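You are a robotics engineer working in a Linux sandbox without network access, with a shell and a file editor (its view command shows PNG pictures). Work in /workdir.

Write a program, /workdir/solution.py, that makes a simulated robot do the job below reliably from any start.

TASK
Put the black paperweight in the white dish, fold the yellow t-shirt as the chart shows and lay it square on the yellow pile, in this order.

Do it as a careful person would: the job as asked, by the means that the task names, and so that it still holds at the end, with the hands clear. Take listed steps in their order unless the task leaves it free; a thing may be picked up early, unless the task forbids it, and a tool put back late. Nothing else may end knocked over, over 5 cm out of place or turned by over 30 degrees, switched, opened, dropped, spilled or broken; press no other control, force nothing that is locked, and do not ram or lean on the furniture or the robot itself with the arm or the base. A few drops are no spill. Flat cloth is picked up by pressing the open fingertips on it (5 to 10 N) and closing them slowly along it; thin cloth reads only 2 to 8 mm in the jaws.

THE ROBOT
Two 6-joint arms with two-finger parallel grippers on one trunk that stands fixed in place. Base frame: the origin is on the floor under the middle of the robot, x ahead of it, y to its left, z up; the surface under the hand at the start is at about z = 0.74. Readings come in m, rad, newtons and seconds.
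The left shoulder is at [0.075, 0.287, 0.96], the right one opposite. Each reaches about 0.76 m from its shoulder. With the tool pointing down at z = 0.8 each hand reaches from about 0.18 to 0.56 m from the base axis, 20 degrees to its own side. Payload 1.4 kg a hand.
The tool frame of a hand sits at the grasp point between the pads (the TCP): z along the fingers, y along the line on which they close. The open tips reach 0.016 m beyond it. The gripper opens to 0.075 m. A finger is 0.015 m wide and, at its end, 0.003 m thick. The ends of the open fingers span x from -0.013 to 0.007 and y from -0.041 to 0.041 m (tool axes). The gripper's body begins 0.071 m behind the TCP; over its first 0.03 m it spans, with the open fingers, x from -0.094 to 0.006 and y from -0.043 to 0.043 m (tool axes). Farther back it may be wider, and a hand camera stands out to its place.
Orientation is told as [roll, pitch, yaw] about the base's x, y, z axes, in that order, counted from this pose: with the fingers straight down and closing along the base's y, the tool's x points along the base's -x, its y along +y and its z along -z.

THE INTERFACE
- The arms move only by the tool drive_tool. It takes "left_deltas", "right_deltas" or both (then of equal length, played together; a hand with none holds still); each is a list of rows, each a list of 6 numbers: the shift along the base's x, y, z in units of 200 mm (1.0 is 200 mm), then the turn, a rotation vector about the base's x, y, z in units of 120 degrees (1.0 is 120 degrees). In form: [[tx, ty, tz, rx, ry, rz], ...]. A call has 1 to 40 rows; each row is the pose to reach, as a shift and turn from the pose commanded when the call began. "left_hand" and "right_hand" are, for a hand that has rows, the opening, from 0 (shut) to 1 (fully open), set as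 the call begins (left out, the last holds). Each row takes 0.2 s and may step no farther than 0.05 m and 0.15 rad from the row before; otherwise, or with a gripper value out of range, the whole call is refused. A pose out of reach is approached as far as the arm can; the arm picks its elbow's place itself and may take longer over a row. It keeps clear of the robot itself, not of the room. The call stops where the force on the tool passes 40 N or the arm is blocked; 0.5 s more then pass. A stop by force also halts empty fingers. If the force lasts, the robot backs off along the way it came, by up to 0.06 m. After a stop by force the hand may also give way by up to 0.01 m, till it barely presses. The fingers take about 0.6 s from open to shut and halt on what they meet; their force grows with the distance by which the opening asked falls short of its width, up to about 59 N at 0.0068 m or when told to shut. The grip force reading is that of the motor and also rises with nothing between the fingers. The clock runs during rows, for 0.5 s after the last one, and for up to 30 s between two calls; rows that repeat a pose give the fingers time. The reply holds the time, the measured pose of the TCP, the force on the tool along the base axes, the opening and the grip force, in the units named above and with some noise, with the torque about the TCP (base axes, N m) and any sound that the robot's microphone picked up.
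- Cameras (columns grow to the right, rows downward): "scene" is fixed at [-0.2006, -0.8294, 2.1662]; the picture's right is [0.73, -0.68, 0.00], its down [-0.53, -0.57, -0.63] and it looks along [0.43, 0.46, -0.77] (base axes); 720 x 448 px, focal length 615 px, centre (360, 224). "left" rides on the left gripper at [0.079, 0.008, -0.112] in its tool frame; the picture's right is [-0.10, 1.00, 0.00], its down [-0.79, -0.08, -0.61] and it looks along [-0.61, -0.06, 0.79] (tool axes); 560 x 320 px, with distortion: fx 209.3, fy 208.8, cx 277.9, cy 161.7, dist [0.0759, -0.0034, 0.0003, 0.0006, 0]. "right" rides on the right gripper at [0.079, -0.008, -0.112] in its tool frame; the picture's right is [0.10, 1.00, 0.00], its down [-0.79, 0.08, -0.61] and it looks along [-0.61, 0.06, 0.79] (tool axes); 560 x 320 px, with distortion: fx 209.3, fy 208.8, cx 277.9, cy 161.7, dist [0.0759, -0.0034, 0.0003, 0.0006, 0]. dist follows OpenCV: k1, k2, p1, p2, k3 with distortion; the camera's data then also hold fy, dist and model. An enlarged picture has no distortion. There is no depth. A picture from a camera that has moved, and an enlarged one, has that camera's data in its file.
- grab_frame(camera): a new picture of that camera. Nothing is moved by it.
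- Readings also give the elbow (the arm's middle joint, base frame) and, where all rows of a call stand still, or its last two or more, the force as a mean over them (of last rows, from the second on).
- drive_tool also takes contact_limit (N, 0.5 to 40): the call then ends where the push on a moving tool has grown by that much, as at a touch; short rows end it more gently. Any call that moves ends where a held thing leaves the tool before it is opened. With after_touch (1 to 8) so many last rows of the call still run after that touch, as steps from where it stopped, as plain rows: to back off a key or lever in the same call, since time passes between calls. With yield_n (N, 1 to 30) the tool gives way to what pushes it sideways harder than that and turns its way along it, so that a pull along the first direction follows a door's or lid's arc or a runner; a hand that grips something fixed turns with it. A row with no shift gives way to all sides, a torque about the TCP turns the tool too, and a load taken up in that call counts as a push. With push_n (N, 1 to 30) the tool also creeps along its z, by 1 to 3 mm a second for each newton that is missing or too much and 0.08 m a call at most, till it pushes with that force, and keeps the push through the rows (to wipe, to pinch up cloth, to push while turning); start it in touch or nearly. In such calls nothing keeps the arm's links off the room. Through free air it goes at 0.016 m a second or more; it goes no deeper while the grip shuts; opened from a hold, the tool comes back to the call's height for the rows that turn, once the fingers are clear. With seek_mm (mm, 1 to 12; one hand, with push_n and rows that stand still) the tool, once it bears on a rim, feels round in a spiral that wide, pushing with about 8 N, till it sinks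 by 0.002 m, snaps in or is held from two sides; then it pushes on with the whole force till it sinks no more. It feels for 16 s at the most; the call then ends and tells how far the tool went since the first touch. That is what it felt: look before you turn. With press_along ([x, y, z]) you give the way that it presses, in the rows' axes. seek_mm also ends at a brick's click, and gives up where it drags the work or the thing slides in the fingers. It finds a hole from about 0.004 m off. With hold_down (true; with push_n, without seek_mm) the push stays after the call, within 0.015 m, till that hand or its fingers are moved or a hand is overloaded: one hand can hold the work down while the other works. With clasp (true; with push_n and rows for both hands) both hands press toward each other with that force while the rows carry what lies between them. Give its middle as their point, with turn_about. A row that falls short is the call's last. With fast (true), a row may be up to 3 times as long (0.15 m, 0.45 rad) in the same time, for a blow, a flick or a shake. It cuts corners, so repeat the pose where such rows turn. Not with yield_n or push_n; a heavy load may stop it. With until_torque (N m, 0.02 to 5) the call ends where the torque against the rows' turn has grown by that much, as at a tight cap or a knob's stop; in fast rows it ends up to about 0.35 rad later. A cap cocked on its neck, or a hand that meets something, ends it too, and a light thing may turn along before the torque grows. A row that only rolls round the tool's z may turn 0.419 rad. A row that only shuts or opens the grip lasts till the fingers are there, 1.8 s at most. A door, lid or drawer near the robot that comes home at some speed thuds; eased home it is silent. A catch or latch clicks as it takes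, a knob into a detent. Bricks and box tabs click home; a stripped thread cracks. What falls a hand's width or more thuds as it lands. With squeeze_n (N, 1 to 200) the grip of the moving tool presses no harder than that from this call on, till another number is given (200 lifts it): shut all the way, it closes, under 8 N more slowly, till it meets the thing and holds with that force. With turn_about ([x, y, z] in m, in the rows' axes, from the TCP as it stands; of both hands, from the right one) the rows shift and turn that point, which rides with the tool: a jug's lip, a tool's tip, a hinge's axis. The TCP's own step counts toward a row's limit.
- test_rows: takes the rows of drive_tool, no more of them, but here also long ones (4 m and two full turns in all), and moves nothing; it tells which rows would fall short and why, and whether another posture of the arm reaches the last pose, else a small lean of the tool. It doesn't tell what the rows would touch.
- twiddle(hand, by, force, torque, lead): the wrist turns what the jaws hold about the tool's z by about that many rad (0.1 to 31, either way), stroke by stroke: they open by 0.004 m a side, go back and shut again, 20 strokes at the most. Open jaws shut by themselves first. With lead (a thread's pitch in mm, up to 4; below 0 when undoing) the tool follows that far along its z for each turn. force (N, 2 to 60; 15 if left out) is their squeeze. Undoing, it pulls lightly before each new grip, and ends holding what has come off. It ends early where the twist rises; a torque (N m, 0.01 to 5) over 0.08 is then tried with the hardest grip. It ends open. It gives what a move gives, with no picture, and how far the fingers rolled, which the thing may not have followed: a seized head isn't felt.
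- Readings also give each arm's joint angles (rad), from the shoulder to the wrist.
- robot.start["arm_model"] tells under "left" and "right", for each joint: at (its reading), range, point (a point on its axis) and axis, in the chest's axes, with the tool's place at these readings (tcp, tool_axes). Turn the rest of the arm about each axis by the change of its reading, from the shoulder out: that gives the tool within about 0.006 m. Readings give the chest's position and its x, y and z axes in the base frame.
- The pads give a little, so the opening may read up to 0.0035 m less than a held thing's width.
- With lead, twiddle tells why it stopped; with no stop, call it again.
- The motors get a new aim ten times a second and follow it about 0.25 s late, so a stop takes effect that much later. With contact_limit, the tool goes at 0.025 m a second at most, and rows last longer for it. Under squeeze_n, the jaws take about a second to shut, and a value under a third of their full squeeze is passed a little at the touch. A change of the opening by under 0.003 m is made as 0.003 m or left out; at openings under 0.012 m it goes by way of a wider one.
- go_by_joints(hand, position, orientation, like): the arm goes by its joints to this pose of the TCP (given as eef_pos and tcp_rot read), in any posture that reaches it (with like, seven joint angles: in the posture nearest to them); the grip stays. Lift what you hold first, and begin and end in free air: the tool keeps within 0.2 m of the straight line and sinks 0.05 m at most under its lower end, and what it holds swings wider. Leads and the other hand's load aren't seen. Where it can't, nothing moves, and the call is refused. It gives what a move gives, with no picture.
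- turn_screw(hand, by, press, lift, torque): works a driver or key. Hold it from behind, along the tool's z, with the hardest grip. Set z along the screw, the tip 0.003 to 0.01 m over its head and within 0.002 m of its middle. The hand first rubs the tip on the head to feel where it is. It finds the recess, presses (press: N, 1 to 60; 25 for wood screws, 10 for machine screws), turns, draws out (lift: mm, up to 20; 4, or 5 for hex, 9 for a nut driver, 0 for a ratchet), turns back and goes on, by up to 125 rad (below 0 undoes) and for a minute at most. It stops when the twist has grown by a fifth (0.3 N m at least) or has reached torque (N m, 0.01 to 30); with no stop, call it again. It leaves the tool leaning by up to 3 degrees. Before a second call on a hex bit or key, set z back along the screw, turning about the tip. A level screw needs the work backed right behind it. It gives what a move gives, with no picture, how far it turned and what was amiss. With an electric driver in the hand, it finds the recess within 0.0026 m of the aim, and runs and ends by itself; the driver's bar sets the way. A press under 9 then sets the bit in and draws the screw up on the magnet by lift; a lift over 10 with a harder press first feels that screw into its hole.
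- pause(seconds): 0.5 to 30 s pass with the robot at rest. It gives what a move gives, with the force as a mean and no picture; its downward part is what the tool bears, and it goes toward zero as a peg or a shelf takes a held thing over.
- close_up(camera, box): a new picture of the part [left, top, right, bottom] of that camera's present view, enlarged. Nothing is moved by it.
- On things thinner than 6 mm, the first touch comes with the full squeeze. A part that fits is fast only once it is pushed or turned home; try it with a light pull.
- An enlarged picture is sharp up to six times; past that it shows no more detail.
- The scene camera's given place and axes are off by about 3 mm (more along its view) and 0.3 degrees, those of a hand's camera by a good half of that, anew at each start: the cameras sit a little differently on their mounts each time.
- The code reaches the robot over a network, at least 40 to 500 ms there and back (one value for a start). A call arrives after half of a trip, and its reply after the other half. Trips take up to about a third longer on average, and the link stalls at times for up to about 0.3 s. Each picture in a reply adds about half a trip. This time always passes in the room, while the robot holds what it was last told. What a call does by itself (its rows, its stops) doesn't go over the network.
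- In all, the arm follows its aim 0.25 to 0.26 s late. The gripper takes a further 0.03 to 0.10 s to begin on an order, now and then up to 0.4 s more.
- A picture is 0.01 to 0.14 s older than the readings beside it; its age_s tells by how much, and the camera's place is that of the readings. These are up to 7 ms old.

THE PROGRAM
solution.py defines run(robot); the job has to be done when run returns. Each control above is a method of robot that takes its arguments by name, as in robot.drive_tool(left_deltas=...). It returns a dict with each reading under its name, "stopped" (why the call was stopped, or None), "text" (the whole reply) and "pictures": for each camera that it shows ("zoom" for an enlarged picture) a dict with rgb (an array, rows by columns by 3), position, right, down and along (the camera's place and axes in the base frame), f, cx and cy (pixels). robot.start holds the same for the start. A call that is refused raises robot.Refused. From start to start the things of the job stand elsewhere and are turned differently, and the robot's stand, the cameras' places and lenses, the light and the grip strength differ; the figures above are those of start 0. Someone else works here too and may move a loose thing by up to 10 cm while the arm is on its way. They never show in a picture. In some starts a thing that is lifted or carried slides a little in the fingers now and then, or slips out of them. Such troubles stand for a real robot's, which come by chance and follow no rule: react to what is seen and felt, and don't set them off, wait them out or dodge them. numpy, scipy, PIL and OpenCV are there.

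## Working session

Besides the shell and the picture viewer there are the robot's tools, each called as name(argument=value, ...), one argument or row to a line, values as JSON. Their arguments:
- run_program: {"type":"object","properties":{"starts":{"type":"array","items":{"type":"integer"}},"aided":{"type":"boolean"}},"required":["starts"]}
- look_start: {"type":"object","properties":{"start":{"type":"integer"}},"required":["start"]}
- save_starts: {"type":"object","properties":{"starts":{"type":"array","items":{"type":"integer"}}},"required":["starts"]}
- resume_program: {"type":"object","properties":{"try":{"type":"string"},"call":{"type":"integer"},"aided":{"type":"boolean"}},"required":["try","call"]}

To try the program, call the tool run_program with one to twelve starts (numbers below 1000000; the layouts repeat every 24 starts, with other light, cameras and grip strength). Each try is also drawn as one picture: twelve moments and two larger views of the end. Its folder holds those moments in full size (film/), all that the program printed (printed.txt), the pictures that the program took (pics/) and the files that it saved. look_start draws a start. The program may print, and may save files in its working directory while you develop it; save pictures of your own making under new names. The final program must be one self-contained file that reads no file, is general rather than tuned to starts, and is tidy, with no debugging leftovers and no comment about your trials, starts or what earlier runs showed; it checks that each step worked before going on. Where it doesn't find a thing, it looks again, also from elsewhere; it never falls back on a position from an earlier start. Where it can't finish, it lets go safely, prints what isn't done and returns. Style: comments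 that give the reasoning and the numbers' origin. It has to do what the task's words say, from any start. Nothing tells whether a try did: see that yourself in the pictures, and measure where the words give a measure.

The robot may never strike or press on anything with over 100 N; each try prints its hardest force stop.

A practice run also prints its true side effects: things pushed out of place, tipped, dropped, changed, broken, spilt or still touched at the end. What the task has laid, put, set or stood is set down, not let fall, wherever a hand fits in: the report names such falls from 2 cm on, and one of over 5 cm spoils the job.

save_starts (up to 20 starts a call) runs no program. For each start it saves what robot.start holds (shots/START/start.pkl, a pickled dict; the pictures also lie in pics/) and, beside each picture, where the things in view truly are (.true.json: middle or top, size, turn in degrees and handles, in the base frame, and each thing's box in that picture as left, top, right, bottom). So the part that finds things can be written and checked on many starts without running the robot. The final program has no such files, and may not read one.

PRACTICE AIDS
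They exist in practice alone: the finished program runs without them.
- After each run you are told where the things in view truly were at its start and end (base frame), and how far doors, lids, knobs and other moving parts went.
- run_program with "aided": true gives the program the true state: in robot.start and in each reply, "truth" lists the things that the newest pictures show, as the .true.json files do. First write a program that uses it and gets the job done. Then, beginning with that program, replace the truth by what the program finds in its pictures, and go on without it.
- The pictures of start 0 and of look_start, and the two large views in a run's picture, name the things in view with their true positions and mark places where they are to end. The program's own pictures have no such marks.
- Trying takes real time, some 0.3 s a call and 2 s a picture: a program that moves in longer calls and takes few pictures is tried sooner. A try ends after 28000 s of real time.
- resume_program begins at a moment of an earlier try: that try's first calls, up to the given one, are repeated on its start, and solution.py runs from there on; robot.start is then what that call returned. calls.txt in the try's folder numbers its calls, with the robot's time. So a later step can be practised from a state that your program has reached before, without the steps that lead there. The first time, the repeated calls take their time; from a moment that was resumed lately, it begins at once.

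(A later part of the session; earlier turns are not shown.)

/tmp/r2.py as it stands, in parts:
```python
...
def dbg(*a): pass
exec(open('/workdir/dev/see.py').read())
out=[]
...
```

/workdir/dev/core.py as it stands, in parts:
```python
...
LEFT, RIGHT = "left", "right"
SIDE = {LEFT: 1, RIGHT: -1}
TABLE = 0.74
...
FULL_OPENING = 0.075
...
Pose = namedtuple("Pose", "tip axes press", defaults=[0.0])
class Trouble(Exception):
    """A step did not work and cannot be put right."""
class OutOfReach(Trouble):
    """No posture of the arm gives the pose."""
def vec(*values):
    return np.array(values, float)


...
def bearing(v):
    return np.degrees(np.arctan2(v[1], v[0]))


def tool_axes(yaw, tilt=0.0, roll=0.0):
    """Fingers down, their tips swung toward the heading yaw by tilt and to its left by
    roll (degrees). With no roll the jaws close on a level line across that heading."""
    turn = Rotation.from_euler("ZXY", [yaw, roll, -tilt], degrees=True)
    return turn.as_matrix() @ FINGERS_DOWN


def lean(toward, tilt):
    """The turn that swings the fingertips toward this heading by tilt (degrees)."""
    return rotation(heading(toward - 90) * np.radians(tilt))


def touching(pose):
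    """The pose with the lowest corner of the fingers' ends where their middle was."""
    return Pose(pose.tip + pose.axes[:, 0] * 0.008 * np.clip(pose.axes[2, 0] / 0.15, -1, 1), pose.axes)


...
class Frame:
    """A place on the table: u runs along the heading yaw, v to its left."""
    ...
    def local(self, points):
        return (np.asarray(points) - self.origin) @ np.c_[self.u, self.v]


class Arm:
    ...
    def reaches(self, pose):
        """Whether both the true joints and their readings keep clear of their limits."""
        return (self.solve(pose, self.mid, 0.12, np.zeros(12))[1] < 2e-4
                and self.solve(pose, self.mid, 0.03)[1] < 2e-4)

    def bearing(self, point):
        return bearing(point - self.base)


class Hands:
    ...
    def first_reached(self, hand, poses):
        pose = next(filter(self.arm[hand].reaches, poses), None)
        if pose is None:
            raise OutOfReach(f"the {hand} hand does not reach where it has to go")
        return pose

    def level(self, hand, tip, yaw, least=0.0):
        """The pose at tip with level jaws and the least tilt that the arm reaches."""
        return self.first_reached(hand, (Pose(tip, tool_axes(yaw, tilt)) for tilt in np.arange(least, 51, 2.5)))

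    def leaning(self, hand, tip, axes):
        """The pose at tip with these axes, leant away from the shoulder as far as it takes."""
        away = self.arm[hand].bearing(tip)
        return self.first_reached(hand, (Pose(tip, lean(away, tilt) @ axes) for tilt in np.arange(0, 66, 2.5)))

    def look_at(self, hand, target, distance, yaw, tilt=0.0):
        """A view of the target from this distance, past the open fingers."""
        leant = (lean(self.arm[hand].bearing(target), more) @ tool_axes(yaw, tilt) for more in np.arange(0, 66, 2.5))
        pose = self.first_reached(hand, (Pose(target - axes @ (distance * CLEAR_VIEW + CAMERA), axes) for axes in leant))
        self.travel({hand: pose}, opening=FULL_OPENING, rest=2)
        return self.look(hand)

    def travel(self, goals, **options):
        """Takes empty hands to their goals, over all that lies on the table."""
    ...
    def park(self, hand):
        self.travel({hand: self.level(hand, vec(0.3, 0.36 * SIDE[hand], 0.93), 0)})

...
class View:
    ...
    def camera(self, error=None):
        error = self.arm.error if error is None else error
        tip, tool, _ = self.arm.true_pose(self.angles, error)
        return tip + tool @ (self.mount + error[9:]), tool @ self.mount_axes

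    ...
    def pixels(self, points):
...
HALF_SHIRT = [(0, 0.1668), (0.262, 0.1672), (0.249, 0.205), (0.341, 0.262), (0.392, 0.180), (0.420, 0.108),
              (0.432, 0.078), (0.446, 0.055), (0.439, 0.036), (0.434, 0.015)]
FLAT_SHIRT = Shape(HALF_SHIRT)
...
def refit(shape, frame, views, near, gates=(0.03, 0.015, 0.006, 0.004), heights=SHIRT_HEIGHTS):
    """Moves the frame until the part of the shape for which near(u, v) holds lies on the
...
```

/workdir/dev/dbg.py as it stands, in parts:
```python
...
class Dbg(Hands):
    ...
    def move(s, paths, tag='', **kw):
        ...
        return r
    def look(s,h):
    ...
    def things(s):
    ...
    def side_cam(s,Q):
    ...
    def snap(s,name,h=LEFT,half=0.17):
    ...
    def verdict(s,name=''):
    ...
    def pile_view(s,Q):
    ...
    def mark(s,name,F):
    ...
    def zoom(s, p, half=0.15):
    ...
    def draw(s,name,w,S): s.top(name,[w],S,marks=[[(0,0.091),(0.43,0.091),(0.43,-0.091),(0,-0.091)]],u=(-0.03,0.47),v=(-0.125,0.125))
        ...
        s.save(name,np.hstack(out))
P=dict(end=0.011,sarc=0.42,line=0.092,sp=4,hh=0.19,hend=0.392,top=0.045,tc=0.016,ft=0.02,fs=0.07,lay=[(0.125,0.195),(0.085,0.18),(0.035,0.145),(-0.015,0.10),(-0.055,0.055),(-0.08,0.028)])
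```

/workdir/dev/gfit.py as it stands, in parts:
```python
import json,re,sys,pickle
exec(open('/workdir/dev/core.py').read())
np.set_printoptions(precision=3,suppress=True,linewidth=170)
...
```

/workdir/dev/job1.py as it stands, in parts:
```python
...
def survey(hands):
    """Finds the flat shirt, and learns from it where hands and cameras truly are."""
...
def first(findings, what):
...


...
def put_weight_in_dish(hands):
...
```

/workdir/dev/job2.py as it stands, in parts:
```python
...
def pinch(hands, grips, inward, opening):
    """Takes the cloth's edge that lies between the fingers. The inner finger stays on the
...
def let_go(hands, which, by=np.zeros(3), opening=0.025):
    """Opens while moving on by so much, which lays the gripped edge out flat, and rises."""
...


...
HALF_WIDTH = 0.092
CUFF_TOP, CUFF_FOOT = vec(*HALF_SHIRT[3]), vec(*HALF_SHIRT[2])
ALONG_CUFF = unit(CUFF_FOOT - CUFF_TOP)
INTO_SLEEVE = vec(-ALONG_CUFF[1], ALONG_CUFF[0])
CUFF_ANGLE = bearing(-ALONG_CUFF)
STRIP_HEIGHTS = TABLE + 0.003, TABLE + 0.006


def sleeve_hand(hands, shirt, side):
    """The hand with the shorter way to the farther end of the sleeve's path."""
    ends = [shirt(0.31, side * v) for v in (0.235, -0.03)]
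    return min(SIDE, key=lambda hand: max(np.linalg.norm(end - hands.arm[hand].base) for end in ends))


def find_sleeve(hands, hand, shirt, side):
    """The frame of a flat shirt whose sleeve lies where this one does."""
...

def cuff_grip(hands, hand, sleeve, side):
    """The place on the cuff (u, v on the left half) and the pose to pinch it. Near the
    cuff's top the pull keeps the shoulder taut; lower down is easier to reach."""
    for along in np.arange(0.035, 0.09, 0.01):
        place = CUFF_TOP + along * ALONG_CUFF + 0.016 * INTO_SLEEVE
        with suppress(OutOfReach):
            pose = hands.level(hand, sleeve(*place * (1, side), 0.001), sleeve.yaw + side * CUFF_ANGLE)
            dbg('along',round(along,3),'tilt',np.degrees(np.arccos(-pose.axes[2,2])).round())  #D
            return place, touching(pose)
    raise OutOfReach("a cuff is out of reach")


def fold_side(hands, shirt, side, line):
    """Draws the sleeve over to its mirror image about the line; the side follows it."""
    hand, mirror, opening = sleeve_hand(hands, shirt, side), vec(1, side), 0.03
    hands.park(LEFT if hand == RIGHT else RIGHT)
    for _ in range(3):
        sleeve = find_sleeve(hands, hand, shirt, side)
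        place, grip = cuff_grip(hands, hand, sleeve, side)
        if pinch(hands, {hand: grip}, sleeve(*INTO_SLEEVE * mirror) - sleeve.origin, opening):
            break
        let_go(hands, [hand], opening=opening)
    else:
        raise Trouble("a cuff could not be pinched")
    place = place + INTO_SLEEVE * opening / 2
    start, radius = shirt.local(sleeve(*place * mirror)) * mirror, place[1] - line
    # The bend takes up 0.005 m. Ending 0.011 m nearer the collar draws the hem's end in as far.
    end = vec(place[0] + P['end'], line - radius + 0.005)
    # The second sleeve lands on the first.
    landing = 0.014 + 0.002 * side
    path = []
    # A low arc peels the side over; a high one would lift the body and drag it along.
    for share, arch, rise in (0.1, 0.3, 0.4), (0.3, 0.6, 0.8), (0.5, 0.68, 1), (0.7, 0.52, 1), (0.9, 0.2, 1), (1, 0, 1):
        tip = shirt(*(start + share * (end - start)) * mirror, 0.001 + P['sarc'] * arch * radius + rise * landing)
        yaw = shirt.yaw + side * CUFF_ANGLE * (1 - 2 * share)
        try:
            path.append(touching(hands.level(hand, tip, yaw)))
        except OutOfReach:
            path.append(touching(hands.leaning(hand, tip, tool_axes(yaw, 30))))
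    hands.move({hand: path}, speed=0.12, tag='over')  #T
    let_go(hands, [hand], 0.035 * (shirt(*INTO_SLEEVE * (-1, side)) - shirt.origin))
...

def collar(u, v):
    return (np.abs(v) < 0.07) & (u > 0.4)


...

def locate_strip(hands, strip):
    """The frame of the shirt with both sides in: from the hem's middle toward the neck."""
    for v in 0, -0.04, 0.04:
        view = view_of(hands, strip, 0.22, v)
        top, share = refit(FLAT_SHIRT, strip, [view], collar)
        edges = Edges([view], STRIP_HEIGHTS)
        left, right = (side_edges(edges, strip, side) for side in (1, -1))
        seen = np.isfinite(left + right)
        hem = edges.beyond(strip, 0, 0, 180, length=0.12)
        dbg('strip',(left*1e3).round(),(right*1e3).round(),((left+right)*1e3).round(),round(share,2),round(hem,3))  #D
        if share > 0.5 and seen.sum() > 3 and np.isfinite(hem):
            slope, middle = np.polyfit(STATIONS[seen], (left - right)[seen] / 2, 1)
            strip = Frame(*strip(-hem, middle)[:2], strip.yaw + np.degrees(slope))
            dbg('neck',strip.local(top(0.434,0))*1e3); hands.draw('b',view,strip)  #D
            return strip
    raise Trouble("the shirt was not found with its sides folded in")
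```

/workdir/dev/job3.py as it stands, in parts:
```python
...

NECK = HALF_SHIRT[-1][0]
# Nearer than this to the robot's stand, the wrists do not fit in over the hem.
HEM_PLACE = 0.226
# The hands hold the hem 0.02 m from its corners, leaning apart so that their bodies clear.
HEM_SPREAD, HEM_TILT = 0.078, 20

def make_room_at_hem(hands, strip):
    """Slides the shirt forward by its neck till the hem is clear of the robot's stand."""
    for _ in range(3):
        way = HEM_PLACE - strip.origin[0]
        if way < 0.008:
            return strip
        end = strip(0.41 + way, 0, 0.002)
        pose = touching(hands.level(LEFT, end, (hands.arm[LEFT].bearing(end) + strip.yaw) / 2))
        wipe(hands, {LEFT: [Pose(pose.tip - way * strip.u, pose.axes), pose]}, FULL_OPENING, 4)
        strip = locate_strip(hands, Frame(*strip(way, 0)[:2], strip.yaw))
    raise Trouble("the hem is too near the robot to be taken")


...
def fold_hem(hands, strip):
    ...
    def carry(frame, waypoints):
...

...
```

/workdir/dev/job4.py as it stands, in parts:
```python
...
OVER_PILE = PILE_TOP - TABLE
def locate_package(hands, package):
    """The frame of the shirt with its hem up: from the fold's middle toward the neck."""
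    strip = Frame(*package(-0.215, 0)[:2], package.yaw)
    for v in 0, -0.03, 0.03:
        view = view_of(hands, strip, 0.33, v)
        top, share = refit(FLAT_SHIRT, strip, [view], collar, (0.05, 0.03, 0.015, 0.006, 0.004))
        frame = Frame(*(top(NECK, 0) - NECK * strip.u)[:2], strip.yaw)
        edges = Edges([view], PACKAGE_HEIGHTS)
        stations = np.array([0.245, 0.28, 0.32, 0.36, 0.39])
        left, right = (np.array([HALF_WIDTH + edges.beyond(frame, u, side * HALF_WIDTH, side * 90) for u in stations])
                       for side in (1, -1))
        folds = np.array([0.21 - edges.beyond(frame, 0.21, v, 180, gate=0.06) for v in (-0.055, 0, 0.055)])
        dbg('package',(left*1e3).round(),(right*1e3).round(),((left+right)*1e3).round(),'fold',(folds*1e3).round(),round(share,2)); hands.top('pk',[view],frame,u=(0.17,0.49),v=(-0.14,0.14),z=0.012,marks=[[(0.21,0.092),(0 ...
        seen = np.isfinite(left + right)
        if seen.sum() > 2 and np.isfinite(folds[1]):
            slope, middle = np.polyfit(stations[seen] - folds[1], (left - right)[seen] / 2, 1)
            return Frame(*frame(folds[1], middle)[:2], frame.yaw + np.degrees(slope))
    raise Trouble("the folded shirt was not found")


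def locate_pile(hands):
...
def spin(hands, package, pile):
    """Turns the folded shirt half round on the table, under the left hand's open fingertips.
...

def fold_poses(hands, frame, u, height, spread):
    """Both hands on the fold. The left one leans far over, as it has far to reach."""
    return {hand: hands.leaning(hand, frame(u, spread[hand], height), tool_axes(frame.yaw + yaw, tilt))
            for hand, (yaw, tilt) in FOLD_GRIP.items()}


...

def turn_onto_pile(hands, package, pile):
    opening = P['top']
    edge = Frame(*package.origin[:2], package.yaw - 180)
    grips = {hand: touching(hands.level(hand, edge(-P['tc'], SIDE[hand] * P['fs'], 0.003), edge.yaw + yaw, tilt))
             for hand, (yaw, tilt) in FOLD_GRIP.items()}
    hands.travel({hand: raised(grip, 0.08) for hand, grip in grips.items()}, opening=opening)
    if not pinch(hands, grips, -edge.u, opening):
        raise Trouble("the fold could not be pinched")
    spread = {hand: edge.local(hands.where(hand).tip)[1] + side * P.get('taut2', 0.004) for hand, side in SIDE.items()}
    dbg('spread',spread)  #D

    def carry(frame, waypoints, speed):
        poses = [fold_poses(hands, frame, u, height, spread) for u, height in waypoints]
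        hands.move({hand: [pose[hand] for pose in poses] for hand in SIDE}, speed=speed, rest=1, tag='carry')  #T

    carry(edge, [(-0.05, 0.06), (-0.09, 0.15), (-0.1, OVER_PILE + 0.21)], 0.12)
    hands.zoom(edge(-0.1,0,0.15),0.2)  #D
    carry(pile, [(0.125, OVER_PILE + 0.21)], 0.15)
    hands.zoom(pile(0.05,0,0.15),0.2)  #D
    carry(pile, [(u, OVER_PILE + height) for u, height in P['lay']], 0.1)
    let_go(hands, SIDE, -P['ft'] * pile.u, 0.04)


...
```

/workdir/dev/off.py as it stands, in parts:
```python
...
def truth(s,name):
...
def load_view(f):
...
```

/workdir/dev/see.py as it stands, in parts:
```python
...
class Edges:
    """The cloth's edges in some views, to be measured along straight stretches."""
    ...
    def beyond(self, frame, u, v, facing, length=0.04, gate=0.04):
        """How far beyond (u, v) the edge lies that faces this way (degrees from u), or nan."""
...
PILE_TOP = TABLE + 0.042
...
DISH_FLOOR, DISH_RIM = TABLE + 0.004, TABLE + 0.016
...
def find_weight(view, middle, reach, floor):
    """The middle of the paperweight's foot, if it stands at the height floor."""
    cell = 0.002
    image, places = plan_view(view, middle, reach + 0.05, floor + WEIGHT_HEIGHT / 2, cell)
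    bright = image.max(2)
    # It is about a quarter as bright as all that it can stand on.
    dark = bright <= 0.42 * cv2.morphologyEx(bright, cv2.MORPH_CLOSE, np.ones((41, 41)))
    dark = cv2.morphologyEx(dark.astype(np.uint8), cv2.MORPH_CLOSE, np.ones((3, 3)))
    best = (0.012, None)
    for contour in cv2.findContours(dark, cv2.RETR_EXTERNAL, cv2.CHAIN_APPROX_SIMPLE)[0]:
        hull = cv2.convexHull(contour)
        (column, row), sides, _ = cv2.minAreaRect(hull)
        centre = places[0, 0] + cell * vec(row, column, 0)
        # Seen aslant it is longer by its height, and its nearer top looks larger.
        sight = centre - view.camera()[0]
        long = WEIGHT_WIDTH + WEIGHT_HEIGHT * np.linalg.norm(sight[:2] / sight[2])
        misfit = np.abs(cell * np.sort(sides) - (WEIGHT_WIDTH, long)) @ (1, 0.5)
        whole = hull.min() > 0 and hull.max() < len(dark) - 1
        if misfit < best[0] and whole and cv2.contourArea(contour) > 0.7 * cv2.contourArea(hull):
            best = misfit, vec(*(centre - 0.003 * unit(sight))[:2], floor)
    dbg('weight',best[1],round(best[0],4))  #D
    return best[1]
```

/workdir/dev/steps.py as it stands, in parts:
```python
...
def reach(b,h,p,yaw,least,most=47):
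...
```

View /tmp/sheet.png

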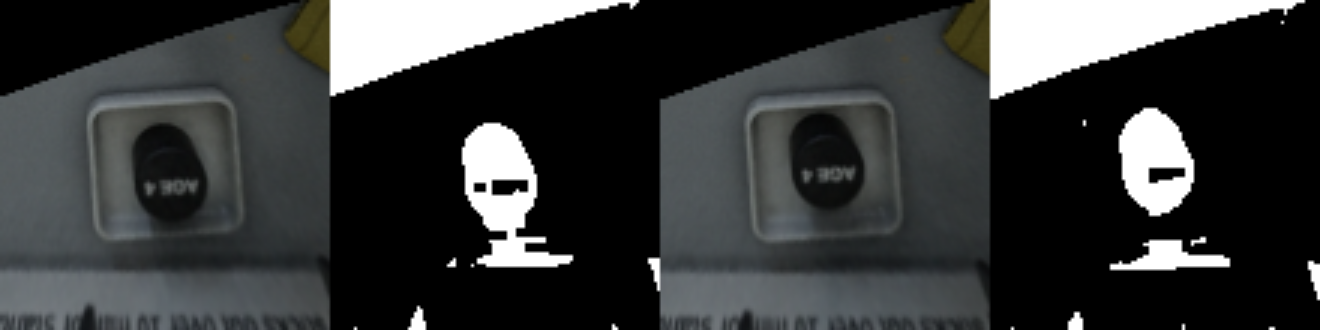

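```bash
cd /workdir; python3 - <<'E'
import re
s=open('dev/see.py').read()
old=s[s.index("    # It is about a quarter as bright"):s.index("        hull = cv2.convexHull(contour)")]
new='''    bright = bright / (cv2.morphologyEx(bright, cv2.MORPH_CLOSE, np.ones((41, 41))) + 1e-3)
    # It is about a quarter as bright as all that it can stand on. The lower shares part
    # it from a shadow.
    darks = [cv2.morphologyEx(np.uint8(bright <= share), cv2.MORPH_CLOSE, np.ones((3, 3))) for share in (0.42, 0.34, 0.27)]
    best = (0.012, None)
    for contour in chain(*(cv2.findContours(dark, cv2.RETR_EXTERNAL, cv2.CHAIN_APPROX_SIMPLE)[0] for dark in darks)):
'''
s=s.replace(old,new).replace("hull.max() < len(dark) - 1","hull.max() < len(bright) - 1")
open('dev/see.py','w').write(s)

s=open('dev/core.py').read()
s=s.replace('''        return self.first_reached(hand, (Pose(tip, tool_axes(yaw, tilt)) for tilt in np.arange(least, 51, 2.5)))''',
'''        return self.first_reached(hand, (Pose(tip, tool_axes(yaw, tilt)) for tilt in np.arange(least, most + 1, 2.5)))''').replace("def level(self, hand, tip, yaw, least=0.0):","def level(self, hand, tip, yaw, least=0.0, most=50.0):")
open('dev/core.py','w').write(s)

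s=open('dev/job2.py').read()
a=s.index("def cuff_grip"); b=s.index("def locate_strip")
s=s[:a]+'''def cuff_grip(hands, hand, sleeve, side):
    """The place on the cuff (u, v on the left half) and the pose to pinch it. Near the
    cuff's top the pull keeps the shoulder taut; lower down is easier to reach."""
    for most in LOW_TILT, 47.5:
        for along in np.arange(P['along'], 0.09, 0.01):
            place = CUFF_TOP + along * ALONG_CUFF + 0.016 * INTO_SLEEVE
            with suppress(OutOfReach):
                pose = hands.level(hand, sleeve(*place * (1, side), 0.001), sleeve.yaw + side * CUFF_ANGLE, most=most)
                dbg('along',round(along,3),'tilt',np.degrees(np.arccos(-pose.axes[2,2])).round())  #D
                return place, touching(pose)
    raise OutOfReach("a cuff is out of reach")


def take_cuff(hands, hand, shirt, side):
    """Pinches the cuff. Returns the place held (u, v on the left half) and where it lay."""
    mirror, opening = vec(1, side), 0.03
    # The outer finger has to be down on the table; a retry tips the jaws toward it.
    for tip_over in 0, 3, -3, 5:
        sleeve = find_sleeve(hands, hand, shirt, side)
        place, grip = cuff_grip(hands, hand, sleeve, side)
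        inward = sleeve(*INTO_SLEEVE * mirror) - sleeve.origin
        if pinch(hands, {hand: Pose(grip.tip, lean(bearing(inward), tip_over) @ grip.axes)}, inward, opening):
            place = place + INTO_SLEEVE * opening / 2
            return place, shirt.local(sleeve(*place * mirror)) * mirror
        let_go(hands, [hand], opening=opening)
    raise Trouble("a cuff could not be pinched")


def side_edge(edges, frame, side, stations):
    """How far from the middle the folded edge lies at each of the stations along u."""
    return np.array([0.11 + edges.beyond(frame, u, side * 0.11, side * 90, gate=0.07) for u in stations])


def fold_side(hands, shirt, side, line):
    """Draws the sleeve over to its mirror image about the fold's line; the side follows.
    Before it is let go, the other hand looks whether the hem's end has come in to line."""
    hand, mirror = sleeve_hand(hands, shirt, side), vec(1, side)
    watcher = LEFT if hand == RIGHT else RIGHT
    hands.park(watcher)
    place, start = take_cuff(hands, hand, shirt, side)
    radius = place[1] - HALF_WIDTH
    # The bend takes up 0.005 m.
    end = vec(place[0] + P['end'], HALF_WIDTH - radius + 0.005)
    # The second sleeve lands on the first.
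    landing = P['land'] + 0.002 * side

    def pose(place, height, share):
        tip, yaw = shirt(*place * mirror, height), shirt.yaw + side * CUFF_ANGLE * (1 - 2 * share)
        with suppress(OutOfReach):
            return touching(hands.level(hand, tip, yaw))
        return touching(hands.leaning(hand, tip, tool_axes(yaw, 30)))

    # A low arc peels the side over; a high one would lift the body and drag it along.
    arc = (0.1, 0.13, 0.4), (0.3, 0.25, 0.8), (0.5, 0.29, 1), (0.7, 0.22, 1), (0.9, 0.08, 1), (1, 0, 1)
    path = [pose(start + share * (end - start), arch * radius + rise * landing, share) for share, arch, rise in arc]
    hands.move({hand: path}, speed=0.12, tag='over')  #T
    post = np.maximum(shirt(0.09, 0.15 if watcher == LEFT else -0.09, 0.16), (0.27, -1, 0))
    hands.travel({watcher: hands.leaning(watcher, post, tool_axes(shirt.yaw - SIDE[watcher] * 90))}, opening=FULL_OPENING, rest=2)
    for _ in range(3):
        view = hands.look(watcher)
        edge = side_edge(Edges([view], ROLL_HEIGHTS), shirt, side, STATIONS[:2])
        dbg('watch',watcher,(side_edge(Edges([view], ROLL_HEIGHTS), shirt, side, STATIONS)*1e3).round(),round(line,3)); hands.draw('w',view,shirt)  #D
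        if np.isnan(edge).all() or np.nanmean(edge) < line + 0.004:
            break
        # A step toward the collar swings the fold, and draws its far end in by as much.
        end[0] += min(np.nanmean(edge) - line, 0.015)
        hands.move({hand: pose(end, landing, 1)}, speed=0.05, rest=1, tag='more')  #T
    let_go(hands, [hand], 0.035 * (shirt(*INTO_SLEEVE * (-1, side)) - shirt.origin))
    hands.park(RIGHT)


def view_of(hands, frame, u, v=0.0):
    """A view of all the shirt's length, from over (u, v). The picture ends just left of
    what the camera aims at, so it aims to the left."""
    return hands.look_at(LEFT, frame(u, v) + (0, 0.04, 0), 0.38, (frame.yaw + 90) % 180 - 180, -12)


def collar(u, v):
    return (np.abs(v) < 0.07) & (u > 0.4)


def fold_sides(hands, shirt):
    fold_side(hands, shirt, -1, HALF_WIDTH)
    views = [view_of(hands, shirt, 0.22, v) for v in (-0.04, 0.1)]
    shirt, share = refit(FLAT_SHIRT, shirt, views, lambda u, v: v > -0.04)
    right = side_edge(Edges(views[:1], STRIP_HEIGHTS), shirt, -1, STATIONS)
    dbg('right edge',(right*1e3).round(),round(share,2)); hands.draw('a',views[0],shirt)  #D
    # The second fold makes up for some of what the first is off at the hem.
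    off = np.clip(np.nan_to_num(right[0] - HALF_WIDTH), -0.01, 0.01)
    fold_side(hands, shirt, 1, HALF_WIDTH - off / 2)
    return shirt


'''+s[b:]
s=s.replace("STRIP_HEIGHTS = TABLE + 0.003, TABLE + 0.006\n","""STRIP_HEIGHTS = TABLE + 0.003, TABLE + 0.006
# While the sleeve is held, the fold is a roll.
ROLL_HEIGHTS = TABLE + 0.005, TABLE + 0.014
# Places along the shirt at which its width is measured.
STATIONS = np.array([0.025, 0.07, 0.12, 0.17, 0.22, 0.27, 0.32, 0.37])
# Tilted farther with its tips on the table, a hand brings its camera down to it.
LOW_TILT = 40
""")
a=s.index("def locate_strip")
s=s[:a]+'''def locate_strip(hands, strip):
    """The frame of the shirt with both sides in: from the hem's middle toward the neck."""
    views = []
    for v in 0, -0.04, 0.04:
        views.append(view_of(hands, strip, 0.22, v))
        top, share = refit(FLAT_SHIRT, strip, views, collar, WIDE_GATES)
        edges = Edges(views, STRIP_HEIGHTS)
        left, right = (side_edge(edges, strip, side, STATIONS) for side in (1, -1))
        seen = np.isfinite(left + right)
        hem = -edges.beyond(strip, 0, 0, 180, length=0.1)
        if np.isnan(hem) and share > 0.5:
            hem = strip.local(top(NECK, 0))[0] - NECK
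        dbg('strip',(left*1e3).round(),(right*1e3).round(),((left+right)*1e3).round(),round(share,2),round(hem,3))  #D
        if seen.sum() > 3 and np.isfinite(hem):
            slope, middle = np.polyfit(STATIONS[seen], (left - right)[seen] / 2, 1)
            strip = Frame(*strip(hem, middle)[:2], strip.yaw + np.degrees(slope))
            dbg('neck',strip.local(top(0.434,0))*1e3); hands.draw('b',views[-1],strip)  #D
            return strip
    raise Trouble("the shirt was not found with its sides folded in")
'''
s=s.replace("def collar(u, v):","NECK = HALF_SHIRT[-1][0]\nWIDE_GATES = 0.05, 0.03, 0.015, 0.006, 0.004\n\n\ndef collar(u, v):")
open('dev/job2.py','w').write(s)
s=open('dev/job3.py').read()
s=s.replace("NECK = HALF_SHIRT[-1][0]\n","").replace("way = HEM_PLACE - strip.origin[0]\n        if way < 0.008:\n            return strip\n","way = HEM_PLACE - strip.origin[0]\n        if way < 0.008:\n            return strip\n        # The soft arm and the cloth's slack take up 0.008 m.\n        way += 0.008\n").replace("Frame(*strip(way, 0)[:2], strip.yaw))","Frame(*strip(way - 0.008, 0)[:2], strip.yaw))")
open('dev/job3.py','w').write(s)

s=open('dev/job4.py').read()
a=s.index("def fold_poses"); b=s.index("def turn_onto_pile")
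s=s[:a]+'''# Heading and tilt of each hand on the fold. The left one has far to reach to the pile.
FOLD_GRIP = {LEFT: (-90, 35), RIGHT: (78, 7.5)}


def fold_poses(hands, frame, u, height, spread):
    """Both hands on the fold. To reach farther they lean about the fold itself, both alike:
    any other turn would twist the cloth out of the jaws."""
    for more in np.arange(0, 76, 2.5):
        poses = {hand: Pose(frame(u, spread[hand], height), lean(frame.yaw, more) @ tool_axes(frame.yaw + yaw, tilt))
                 for hand, (yaw, tilt) in FOLD_GRIP.items()}
        if all(hands.arm[hand].reaches(pose) for hand, pose in poses.items()):
            return poses
    raise OutOfReach("the pile is out of reach")


'''+s[b:]
s=s.replace("(0.05, 0.03, 0.015, 0.006, 0.004)","WIDE_GATES")
s=s.replace('''    hands.zoom(edge(-0.1,0,0.15),0.2)  #D
''','''    [hands.look(h) for h in SIDE]  #D
''').replace('''    carry(pile, [(u, OVER_PILE + height) for u, height in P['lay']], 0.1)
''','''    carry(pile, [(u, OVER_PILE + height) for u, height in P['lay'][:-1]], 0.1)
    [hands.look(h) for h in SIDE]  #D
    carry(pile, [(u, OVER_PILE + height) for u, height in P['lay'][-1:]], 0.1)
    [hands.look(h) for h in SIDE]  #D
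''')
open('dev/job4.py','w').write(s)
s=open('dev/dbg.py').read()
s=s.replace("P=dict(end=0.011,","P=dict(along=0.04,land=0.018,end=0.009,").replace("hend=0.392","hend=0.38")
open('dev/dbg.py','w').write(s)
E
cat > dev/e27.py <<'E'

def main(robot):
    b=Dbg(robot); S=survey(b); b.park(LEFT); put_weight_in_dish(b); b.things(); b.mark('shirt',S)
    S=fold_sides(b,S); S=locate_strip(b,S); S=make_room_at_hem(b,S); b.shirt(); b.mark('strip',S)
    S=fold_hem(b,S); b.shirt(); b.park(RIGHT); F=locate_package(b,S); b.park(LEFT); Q=locate_pile(b); b.park(RIGHT); b.mark('pack',F); b.mark('pile',Q)
    F=spin(b,F,Q); F=locate_package(b,F); dbg('yaw',F.yaw); b.mark('spun',F)
    turn_onto_pile(b,F,Q); b.verdict('laid'); b.side_cam(Q); b.pile_view(Q); b.mark('laid',Q); b.snap('laid',half=0.15)
E
sed -i 's/^exec.*/&/' /tmp/r2.py; python3 - <<'E'
import sys; sys.path.insert(0,'/workdir/dev')
from off import *
def dbg(*a): pass
exec(open('/workdir/dev/see.py').read())
n=0;bad=0
for f in sorted(glob.glob('/workdir/runs/03[28]_start*/0[1-4]*_right.pkl')):
    w=load_view(f); t=w.truth.get('black paperweight')
    if not t: continue
    c=np.array(t['centre']); px=w.pixels(c)
    if not(20<px[0]<540 and 20<px[1]<300) or np.linalg.norm(c-w.camera()[0])>0.55 or np.linalg.norm(c-w.read[0])<0.03: continue
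    r=find_weight(w,c,0.1,PILE_TOP if c[2]>0.78 else DISH_FLOOR); n+=1
    if r is None or np.linalg.norm((r-c)[:2])>0.014: bad+=1; print(f[14:],None if r is None else (r-c)[:2].round(3),px.round())
print(n,bad)
E
python3 dev/build.py core see dbg job1 job2 job3 job4 e27
```

```text
032_start3/018_right.pkl None [283.  58.]
032_start5/018_right.pkl None [283.  45.]
038_start2/030_right.pkl [-0.    -0.014] [287. 124.]
55 3
```

run_program(
  starts=[0,1,2,3,5,7,9,10],
  aided=true,
)

```text
start 0: the program ran to its end; ended at 124 s after 71 calls; force stops 0; side effects: child tee is still touched; picture: runs/042_start0/film.png
truly, at the start (base frame, m): black paperweight middle [0.394, -0.251, 0.794], turned -94.0 degrees; tee dish top [0.63, -0.291, 0.744], turned -110.0 degrees; yellow t-shirt middle [0.498, 0.137, 0.742], its own corners (two of the hem, then the upper outer ends) [[0.277, -0.042, 0.742], [0.257, 0.29, 0.742], [0.598, 0.396, 0.743], [0.627, -0.108, 0.743]], the middle of its top edge [0.701, 0.149, 0.742], 100% lying open; folded yellow t-shirt middle [0.411, -0.255, 0.771], turned -92.0 degrees; folded yellow t-shirt middle [0.41, -0.254, 0.75], turned -95.0 degrees; white dish middle [0.63, -0.291, 0.748], turned -110.0 degrees
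truly, at the end (base frame, m): black paperweight middle [0.625, -0.294, 0.756], turned -100.0 degrees; tee dish top [0.631, -0.292, 0.744], turned -110.0 degrees; yellow t-shirt middle [0.503, 0.131, 0.748], its own corners (two of the hem, then the upper outer ends) [[0.282, 0.047, 0.748], [0.282, 0.2, 0.75], [0.628, 0.094, 0.769], [0.611, 0.164, 0.758]], the middle of its top edge [0.701, 0.137, 0.742], 50% lying open; folded yellow t-shirt middle [0.411, -0.255, 0.771], turned -92.0 degrees; folded yellow t-shirt middle [0.41, -0.254, 0.75], turned -95.0 degrees; folding chart middle [0.834, -0.152, 0.873], turned -90.0 degrees; white dish middle [0.631, -0.292, 0.748], turned -110.0 degrees

start 1: the program ran to its end; ended at 43 s after 25 calls; force stops 0; side effects: none; picture: runs/042_start1/film.png
truly, at the start (base frame, m): black paperweight middle [0.3, -0.251, 0.794], turned -91.0 degrees; tee dish top [0.535, -0.192, 0.744], turned -72.0 degrees; yellow t-shirt middle [0.426, 0.14, 0.742], its own corners (two of the hem, then the upper outer ends) [[0.195, -0.027, 0.742], [0.195, 0.306, 0.742], [0.541, 0.392, 0.743], [0.541, -0.113, 0.743]], the middle of its top edge [0.629, 0.14, 0.742], 100% lying open; folded yellow t-shirt middle [0.318, -0.255, 0.771], turned -90.0 degrees; folded yellow t-shirt middle [0.316, -0.252, 0.75], turned -92.0 degrees; white dish middle [0.535, -0.192, 0.748], turned -72.0 degrees
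truly, at the end (base frame, m): black paperweight middle [0.3, -0.251, 0.794], turned -91.0 degrees; tee dish top [0.535, -0.192, 0.744], turned -72.0 degrees; yellow t-shirt middle [0.426, 0.14, 0.742], its own corners (two of the hem, then the upper outer ends) [[0.195, -0.027, 0.742], [0.195, 0.306, 0.742], [0.541, 0.392, 0.743], [0.541, -0.113, 0.743]], the middle of its top edge [0.629, 0.14, 0.742], 100% lying open; cup divider middle [0.299, 0.58, 0.778], turned -90.0 degrees; cup divider middle [0.339, 0.58, 0.778], turned -90.0 degrees; cup divider middle [0.259, 0.58, 0.778], turned -90.0 degrees; folded yellow t-shirt middle [0.318, -0.255, 0.771], turned -90.0 degrees; divider block middle [0.3, 0.58, 0.75], turned -90.0 degrees; white dish middle [0.535, -0.192, 0.748], turned -72.0 degrees; folded yellow t-shirt middle [0.316, -0.252, 0.75], turned -92.0 degrees; folding chart middle [0.723, -0.218, 0.873], turned -89.0 degrees; blank panel middle [0.46, 0.64, 0.818], turned -90.0 degrees; panel rest middle [0.46, 0.64, 0.757], turned -90.0 degrees; split cup middle [0.3, 0.695, 0.764], turned -98.0 degrees

start 2: the program ran to its end; ended at 233 s after 133 calls; force stops 0; side effects: none; picture: runs/042_start2/film.png
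truly, at the start (base frame, m): black paperweight middle [0.296, -0.272, 0.794], turned -87.0 degrees; tee dish top [0.536, -0.19, 0.744], turned -103.0 degrees; yellow t-shirt middle [0.41, 0.156, 0.742], its own corners (two of the hem, then the upper outer ends) [[0.175, -0.005, 0.742], [0.183, 0.328, 0.742], [0.531, 0.405, 0.743], [0.519, -0.099, 0.743]], the middle of its top edge [0.613, 0.151, 0.742], 100% lying open; folded yellow t-shirt middle [0.314, -0.274, 0.771], turned -86.0 degrees; tote lid middle [0.445, -0.725, 0.886], turned 180.0 degrees; folded yellow t-shirt middle [0.315, -0.269, 0.75], turned -89.0 degrees; storage tote middle [0.445, -0.725, 0.737], turned 180.0 degrees; white dish middle [0.536, -0.19, 0.748], turned -103.0 degrees
truly, at the end (base frame, m): black paperweight middle [0.529, -0.19, 0.756], turned -80.0 degrees; tee dish top [0.536, -0.19, 0.744], turned -103.0 degrees; yellow t-shirt middle [0.316, -0.281, 0.795], its own corners (two of the hem, then the upper outer ends) [[0.401, -0.21, 0.783], [0.38, -0.328, 0.786], [0.372, -0.238, 0.787], [0.381, -0.3, 0.797]], the middle of its top edge [0.434, -0.305, 0.778], 29% lying open; folded yellow t-shirt middle [0.314, -0.274, 0.771], turned -86.0 degrees; folded yellow t-shirt middle [0.315, -0.269, 0.75], turned -89.0 degrees; white dish middle [0.536, -0.19, 0.748], turned -103.0 degrees; folding chart middle [0.718, -0.233, 0.873], turned -87.0 degrees

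start 3: the program ran to its end; ended at 244 s after 131 calls; force stops 0; side effects: none; picture: runs/042_start3/film.png
truly, at the start (base frame, m): black paperweight middle [0.343, -0.277, 0.794], turned -95.0 degrees; tee dish top [0.623, -0.18, 0.744], turned -86.0 degrees; yellow t-shirt middle [0.441, 0.171, 0.742], its own corners (two of the hem, then the upper outer ends) [[0.206, 0.01, 0.742], [0.214, 0.342, 0.742], [0.562, 0.42, 0.743], [0.55, -0.084, 0.743]], the middle of its top edge [0.644, 0.166, 0.742], 100% lying open; folded yellow t-shirt middle [0.36, -0.282, 0.771], turned -94.0 degrees; folded yellow t-shirt middle [0.359, -0.282, 0.75], turned -96.0 degrees; white dish middle [0.623, -0.18, 0.748], turned -86.0 degrees; folding chart middle [0.8, -0.22, 0.873], turned -90.0 degrees
truly, at the end (base frame, m): black paperweight middle [0.621, -0.178, 0.756], turned -88.0 degrees; tee dish top [0.623, -0.18, 0.744], turned -86.0 degrees; yellow t-shirt middle [0.343, -0.285, 0.797], its own corners (two of the hem, then the upper outer ends) [[0.42, -0.176, 0.785], [0.424, -0.335, 0.791], [0.403, -0.26, 0.787], [0.386, -0.307, 0.797]], the middle of its top edge [0.466, -0.314, 0.784], 30% lying open; folded yellow t-shirt middle [0.36, -0.282, 0.771], turned -94.0 degrees; folded yellow t-shirt middle [0.359, -0.282, 0.75], turned -96.0 degrees; white dish middle [0.623, -0.18, 0.748], turned -86.0 degrees; folding chart middle [0.8, -0.22, 0.873], turned -90.0 degrees

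start 5: the program ran to its end; ended at 116 s after 71 calls; force stops 0; side effects: child tee is still touched; picture: runs/042_start5/film.png
truly, at the start (base frame, m): black paperweight middle [0.389, -0.257, 0.794], turned -89.0 degrees; tee dish top [0.652, -0.187, 0.744], turned -100.0 degrees; yellow t-shirt middle [0.512, 0.146, 0.742], its own corners (two of the hem, then the upper outer ends) [[0.28, -0.02, 0.742], [0.281, 0.313, 0.742], [0.628, 0.398, 0.743], [0.626, -0.107, 0.743]], the middle of its top edge [0.715, 0.145, 0.742], 100% lying open; folded yellow t-shirt middle [0.407, -0.259, 0.771], turned -88.0 degrees; folded yellow t-shirt middle [0.405, -0.255, 0.75], turned -90.0 degrees
truly, at the end (base frame, m): black paperweight middle [0.649, -0.188, 0.756], turned -87.0 degrees; tee dish top [0.652, -0.187, 0.744], turned -100.0 degrees; yellow t-shirt middle [0.518, 0.16, 0.749], its own corners (two of the hem, then the upper outer ends) [[0.297, 0.083, 0.752], [0.301, 0.207, 0.762], [0.668, 0.143, 0.761], [0.638, 0.177, 0.754]], the middle of its top edge [0.711, 0.163, 0.742], 48% lying open; white dish middle [0.652, -0.187, 0.748], turned -100.0 degrees; folded yellow t-shirt middle [0.407, -0.259, 0.771], turned -88.0 degrees; folded yellow t-shirt middle [0.405, -0.255, 0.75], turned -90.0 degrees; folding chart middle [0.836, -0.196, 0.873], turned -92.0 degrees

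start 7: the program ran to its end; ended at 183 s after 101 calls; force stops 0; side effects: none; picture: runs/042_start7/film.png
truly, at the start (base frame, m): black paperweight middle [0.301, -0.292, 0.794], turned -91.0 degrees; tee dish top [0.532, -0.391, 0.744], turned -77.0 degrees; yellow t-shirt middle [0.406, 0.029, 0.742], its own corners (two of the hem, then the upper outer ends) [[0.179, -0.143, 0.742], [0.17, 0.189, 0.742], [0.514, 0.284, 0.743], [0.527, -0.22, 0.743]], the middle of its top edge [0.609, 0.034, 0.742], 100% lying open; folded yellow t-shirt middle [0.319, -0.296, 0.771], turned -90.0 degrees; folded yellow t-shirt middle [0.317, -0.293, 0.75], turned -93.0 degrees; white dish middle [0.532, -0.391, 0.748], turned -77.0 degrees
truly, at the end (base frame, m): black paperweight middle [0.526, -0.391, 0.756], turned -104.0 degrees; tee dish top [0.532, -0.391, 0.744], turned -77.0 degrees; yellow t-shirt middle [0.463, 0.019, 0.748], its own corners (two of the hem, then the upper outer ends) [[0.242, -0.045, 0.749], [0.243, 0.071, 0.755], [0.592, -0.042, 0.765], [0.586, 0.044, 0.757]], the middle of its top edge [0.659, 0.032, 0.742], 46% lying open; folded yellow t-shirt middle [0.319, -0.296, 0.771], turned -90.0 degrees; folded yellow t-shirt middle [0.317, -0.293, 0.75], turned -93.0 degrees; white dish middle [0.532, -0.391, 0.748], turned -77.0 degrees

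start 9: the program ran to its end; ended at 116 s after 75 calls; force stops 0; side effects: child tee is still touched; picture: runs/042_start9/film.png
truly, at the start (base frame, m): black paperweight middle [0.338, -0.316, 0.794], turned -94.0 degrees; tee dish top [0.555, -0.308, 0.744], turned -91.0 degrees; yellow t-shirt middle [0.476, 0.14, 0.742], its own corners (two of the hem, then the upper outer ends) [[0.245, -0.027, 0.742], [0.245, 0.306, 0.742], [0.591, 0.392, 0.743], [0.591, -0.113, 0.743]], the middle of its top edge [0.679, 0.14, 0.742], 100% lying open; folded yellow t-shirt middle [0.355, -0.321, 0.771], turned -93.0 degrees; folded yellow t-shirt middle [0.354, -0.32, 0.75], turned -95.0 degrees; white dish middle [0.555, -0.308, 0.748], turned -91.0 degrees
truly, at the end (base frame, m): black paperweight middle [0.551, -0.308, 0.756], turned -92.0 degrees; tee dish top [0.555, -0.308, 0.744], turned -91.0 degrees; yellow t-shirt middle [0.477, 0.133, 0.748], its own corners (two of the hem, then the upper outer ends) [[0.255, 0.066, 0.747], [0.262, 0.207, 0.746], [0.589, 0.067, 0.759], [0.585, 0.146, 0.751]], the middle of its top edge [0.675, 0.124, 0.742], 50% lying open; folded yellow t-shirt middle [0.355, -0.321, 0.771], turned -93.0 degrees; folded yellow t-shirt middle [0.354, -0.32, 0.75], turned -95.0 degrees; folding chart middle [0.773, -0.216, 0.873], turned -95.0 degrees; white dish middle [0.555, -0.308, 0.748], turned -91.0 degrees

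start 10: the program ran to its end; ended at 225 s after 130 calls; force stops 0; side effects: none; picture: runs/042_start10/film.png
truly, at the start (base frame, m): black paperweight middle [0.354, -0.293, 0.794], turned -90.0 degrees; tee dish top [0.611, -0.333, 0.744], turned -77.0 degrees; yellow t-shirt middle [0.445, 0.088, 0.742], its own corners (two of the hem, then the upper outer ends) [[0.221, -0.088, 0.742], [0.207, 0.245, 0.742], [0.549, 0.345, 0.743], [0.57, -0.159, 0.743]], the middle of its top edge [0.648, 0.097, 0.742], 100% lying open; folded yellow t-shirt middle [0.372, -0.295, 0.771], turned -88.0 degrees; folded yellow t-shirt middle [0.37, -0.292, 0.75], turned -91.0 degrees; white dish middle [0.611, -0.333, 0.748], turned -77.0 degrees; folding chart middle [0.782, -0.25, 0.873], turned -89.0 degrees
truly, at the end (base frame, m): black paperweight middle [0.606, -0.333, 0.756], turned -95.0 degrees; tee dish top [0.611, -0.333, 0.744], turned -77.0 degrees; yellow t-shirt middle [0.365, -0.292, 0.795], its own corners (two of the hem, then the upper outer ends) [[0.442, -0.226, 0.785], [0.426, -0.381, 0.79], [0.413, -0.27, 0.788], [0.425, -0.3, 0.794]], the middle of its top edge [0.489, -0.303, 0.78], 29% lying open; folded yellow t-shirt middle [0.372, -0.295, 0.771], turned -88.0 degrees; folded yellow t-shirt middle [0.37, -0.292, 0.75], turned -91.0 degrees; white dish middle [0.611, -0.333, 0.748], turned -77.0 degrees; folding chart middle [0.782, -0.25, 0.873], turned -89.0 degrees
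```

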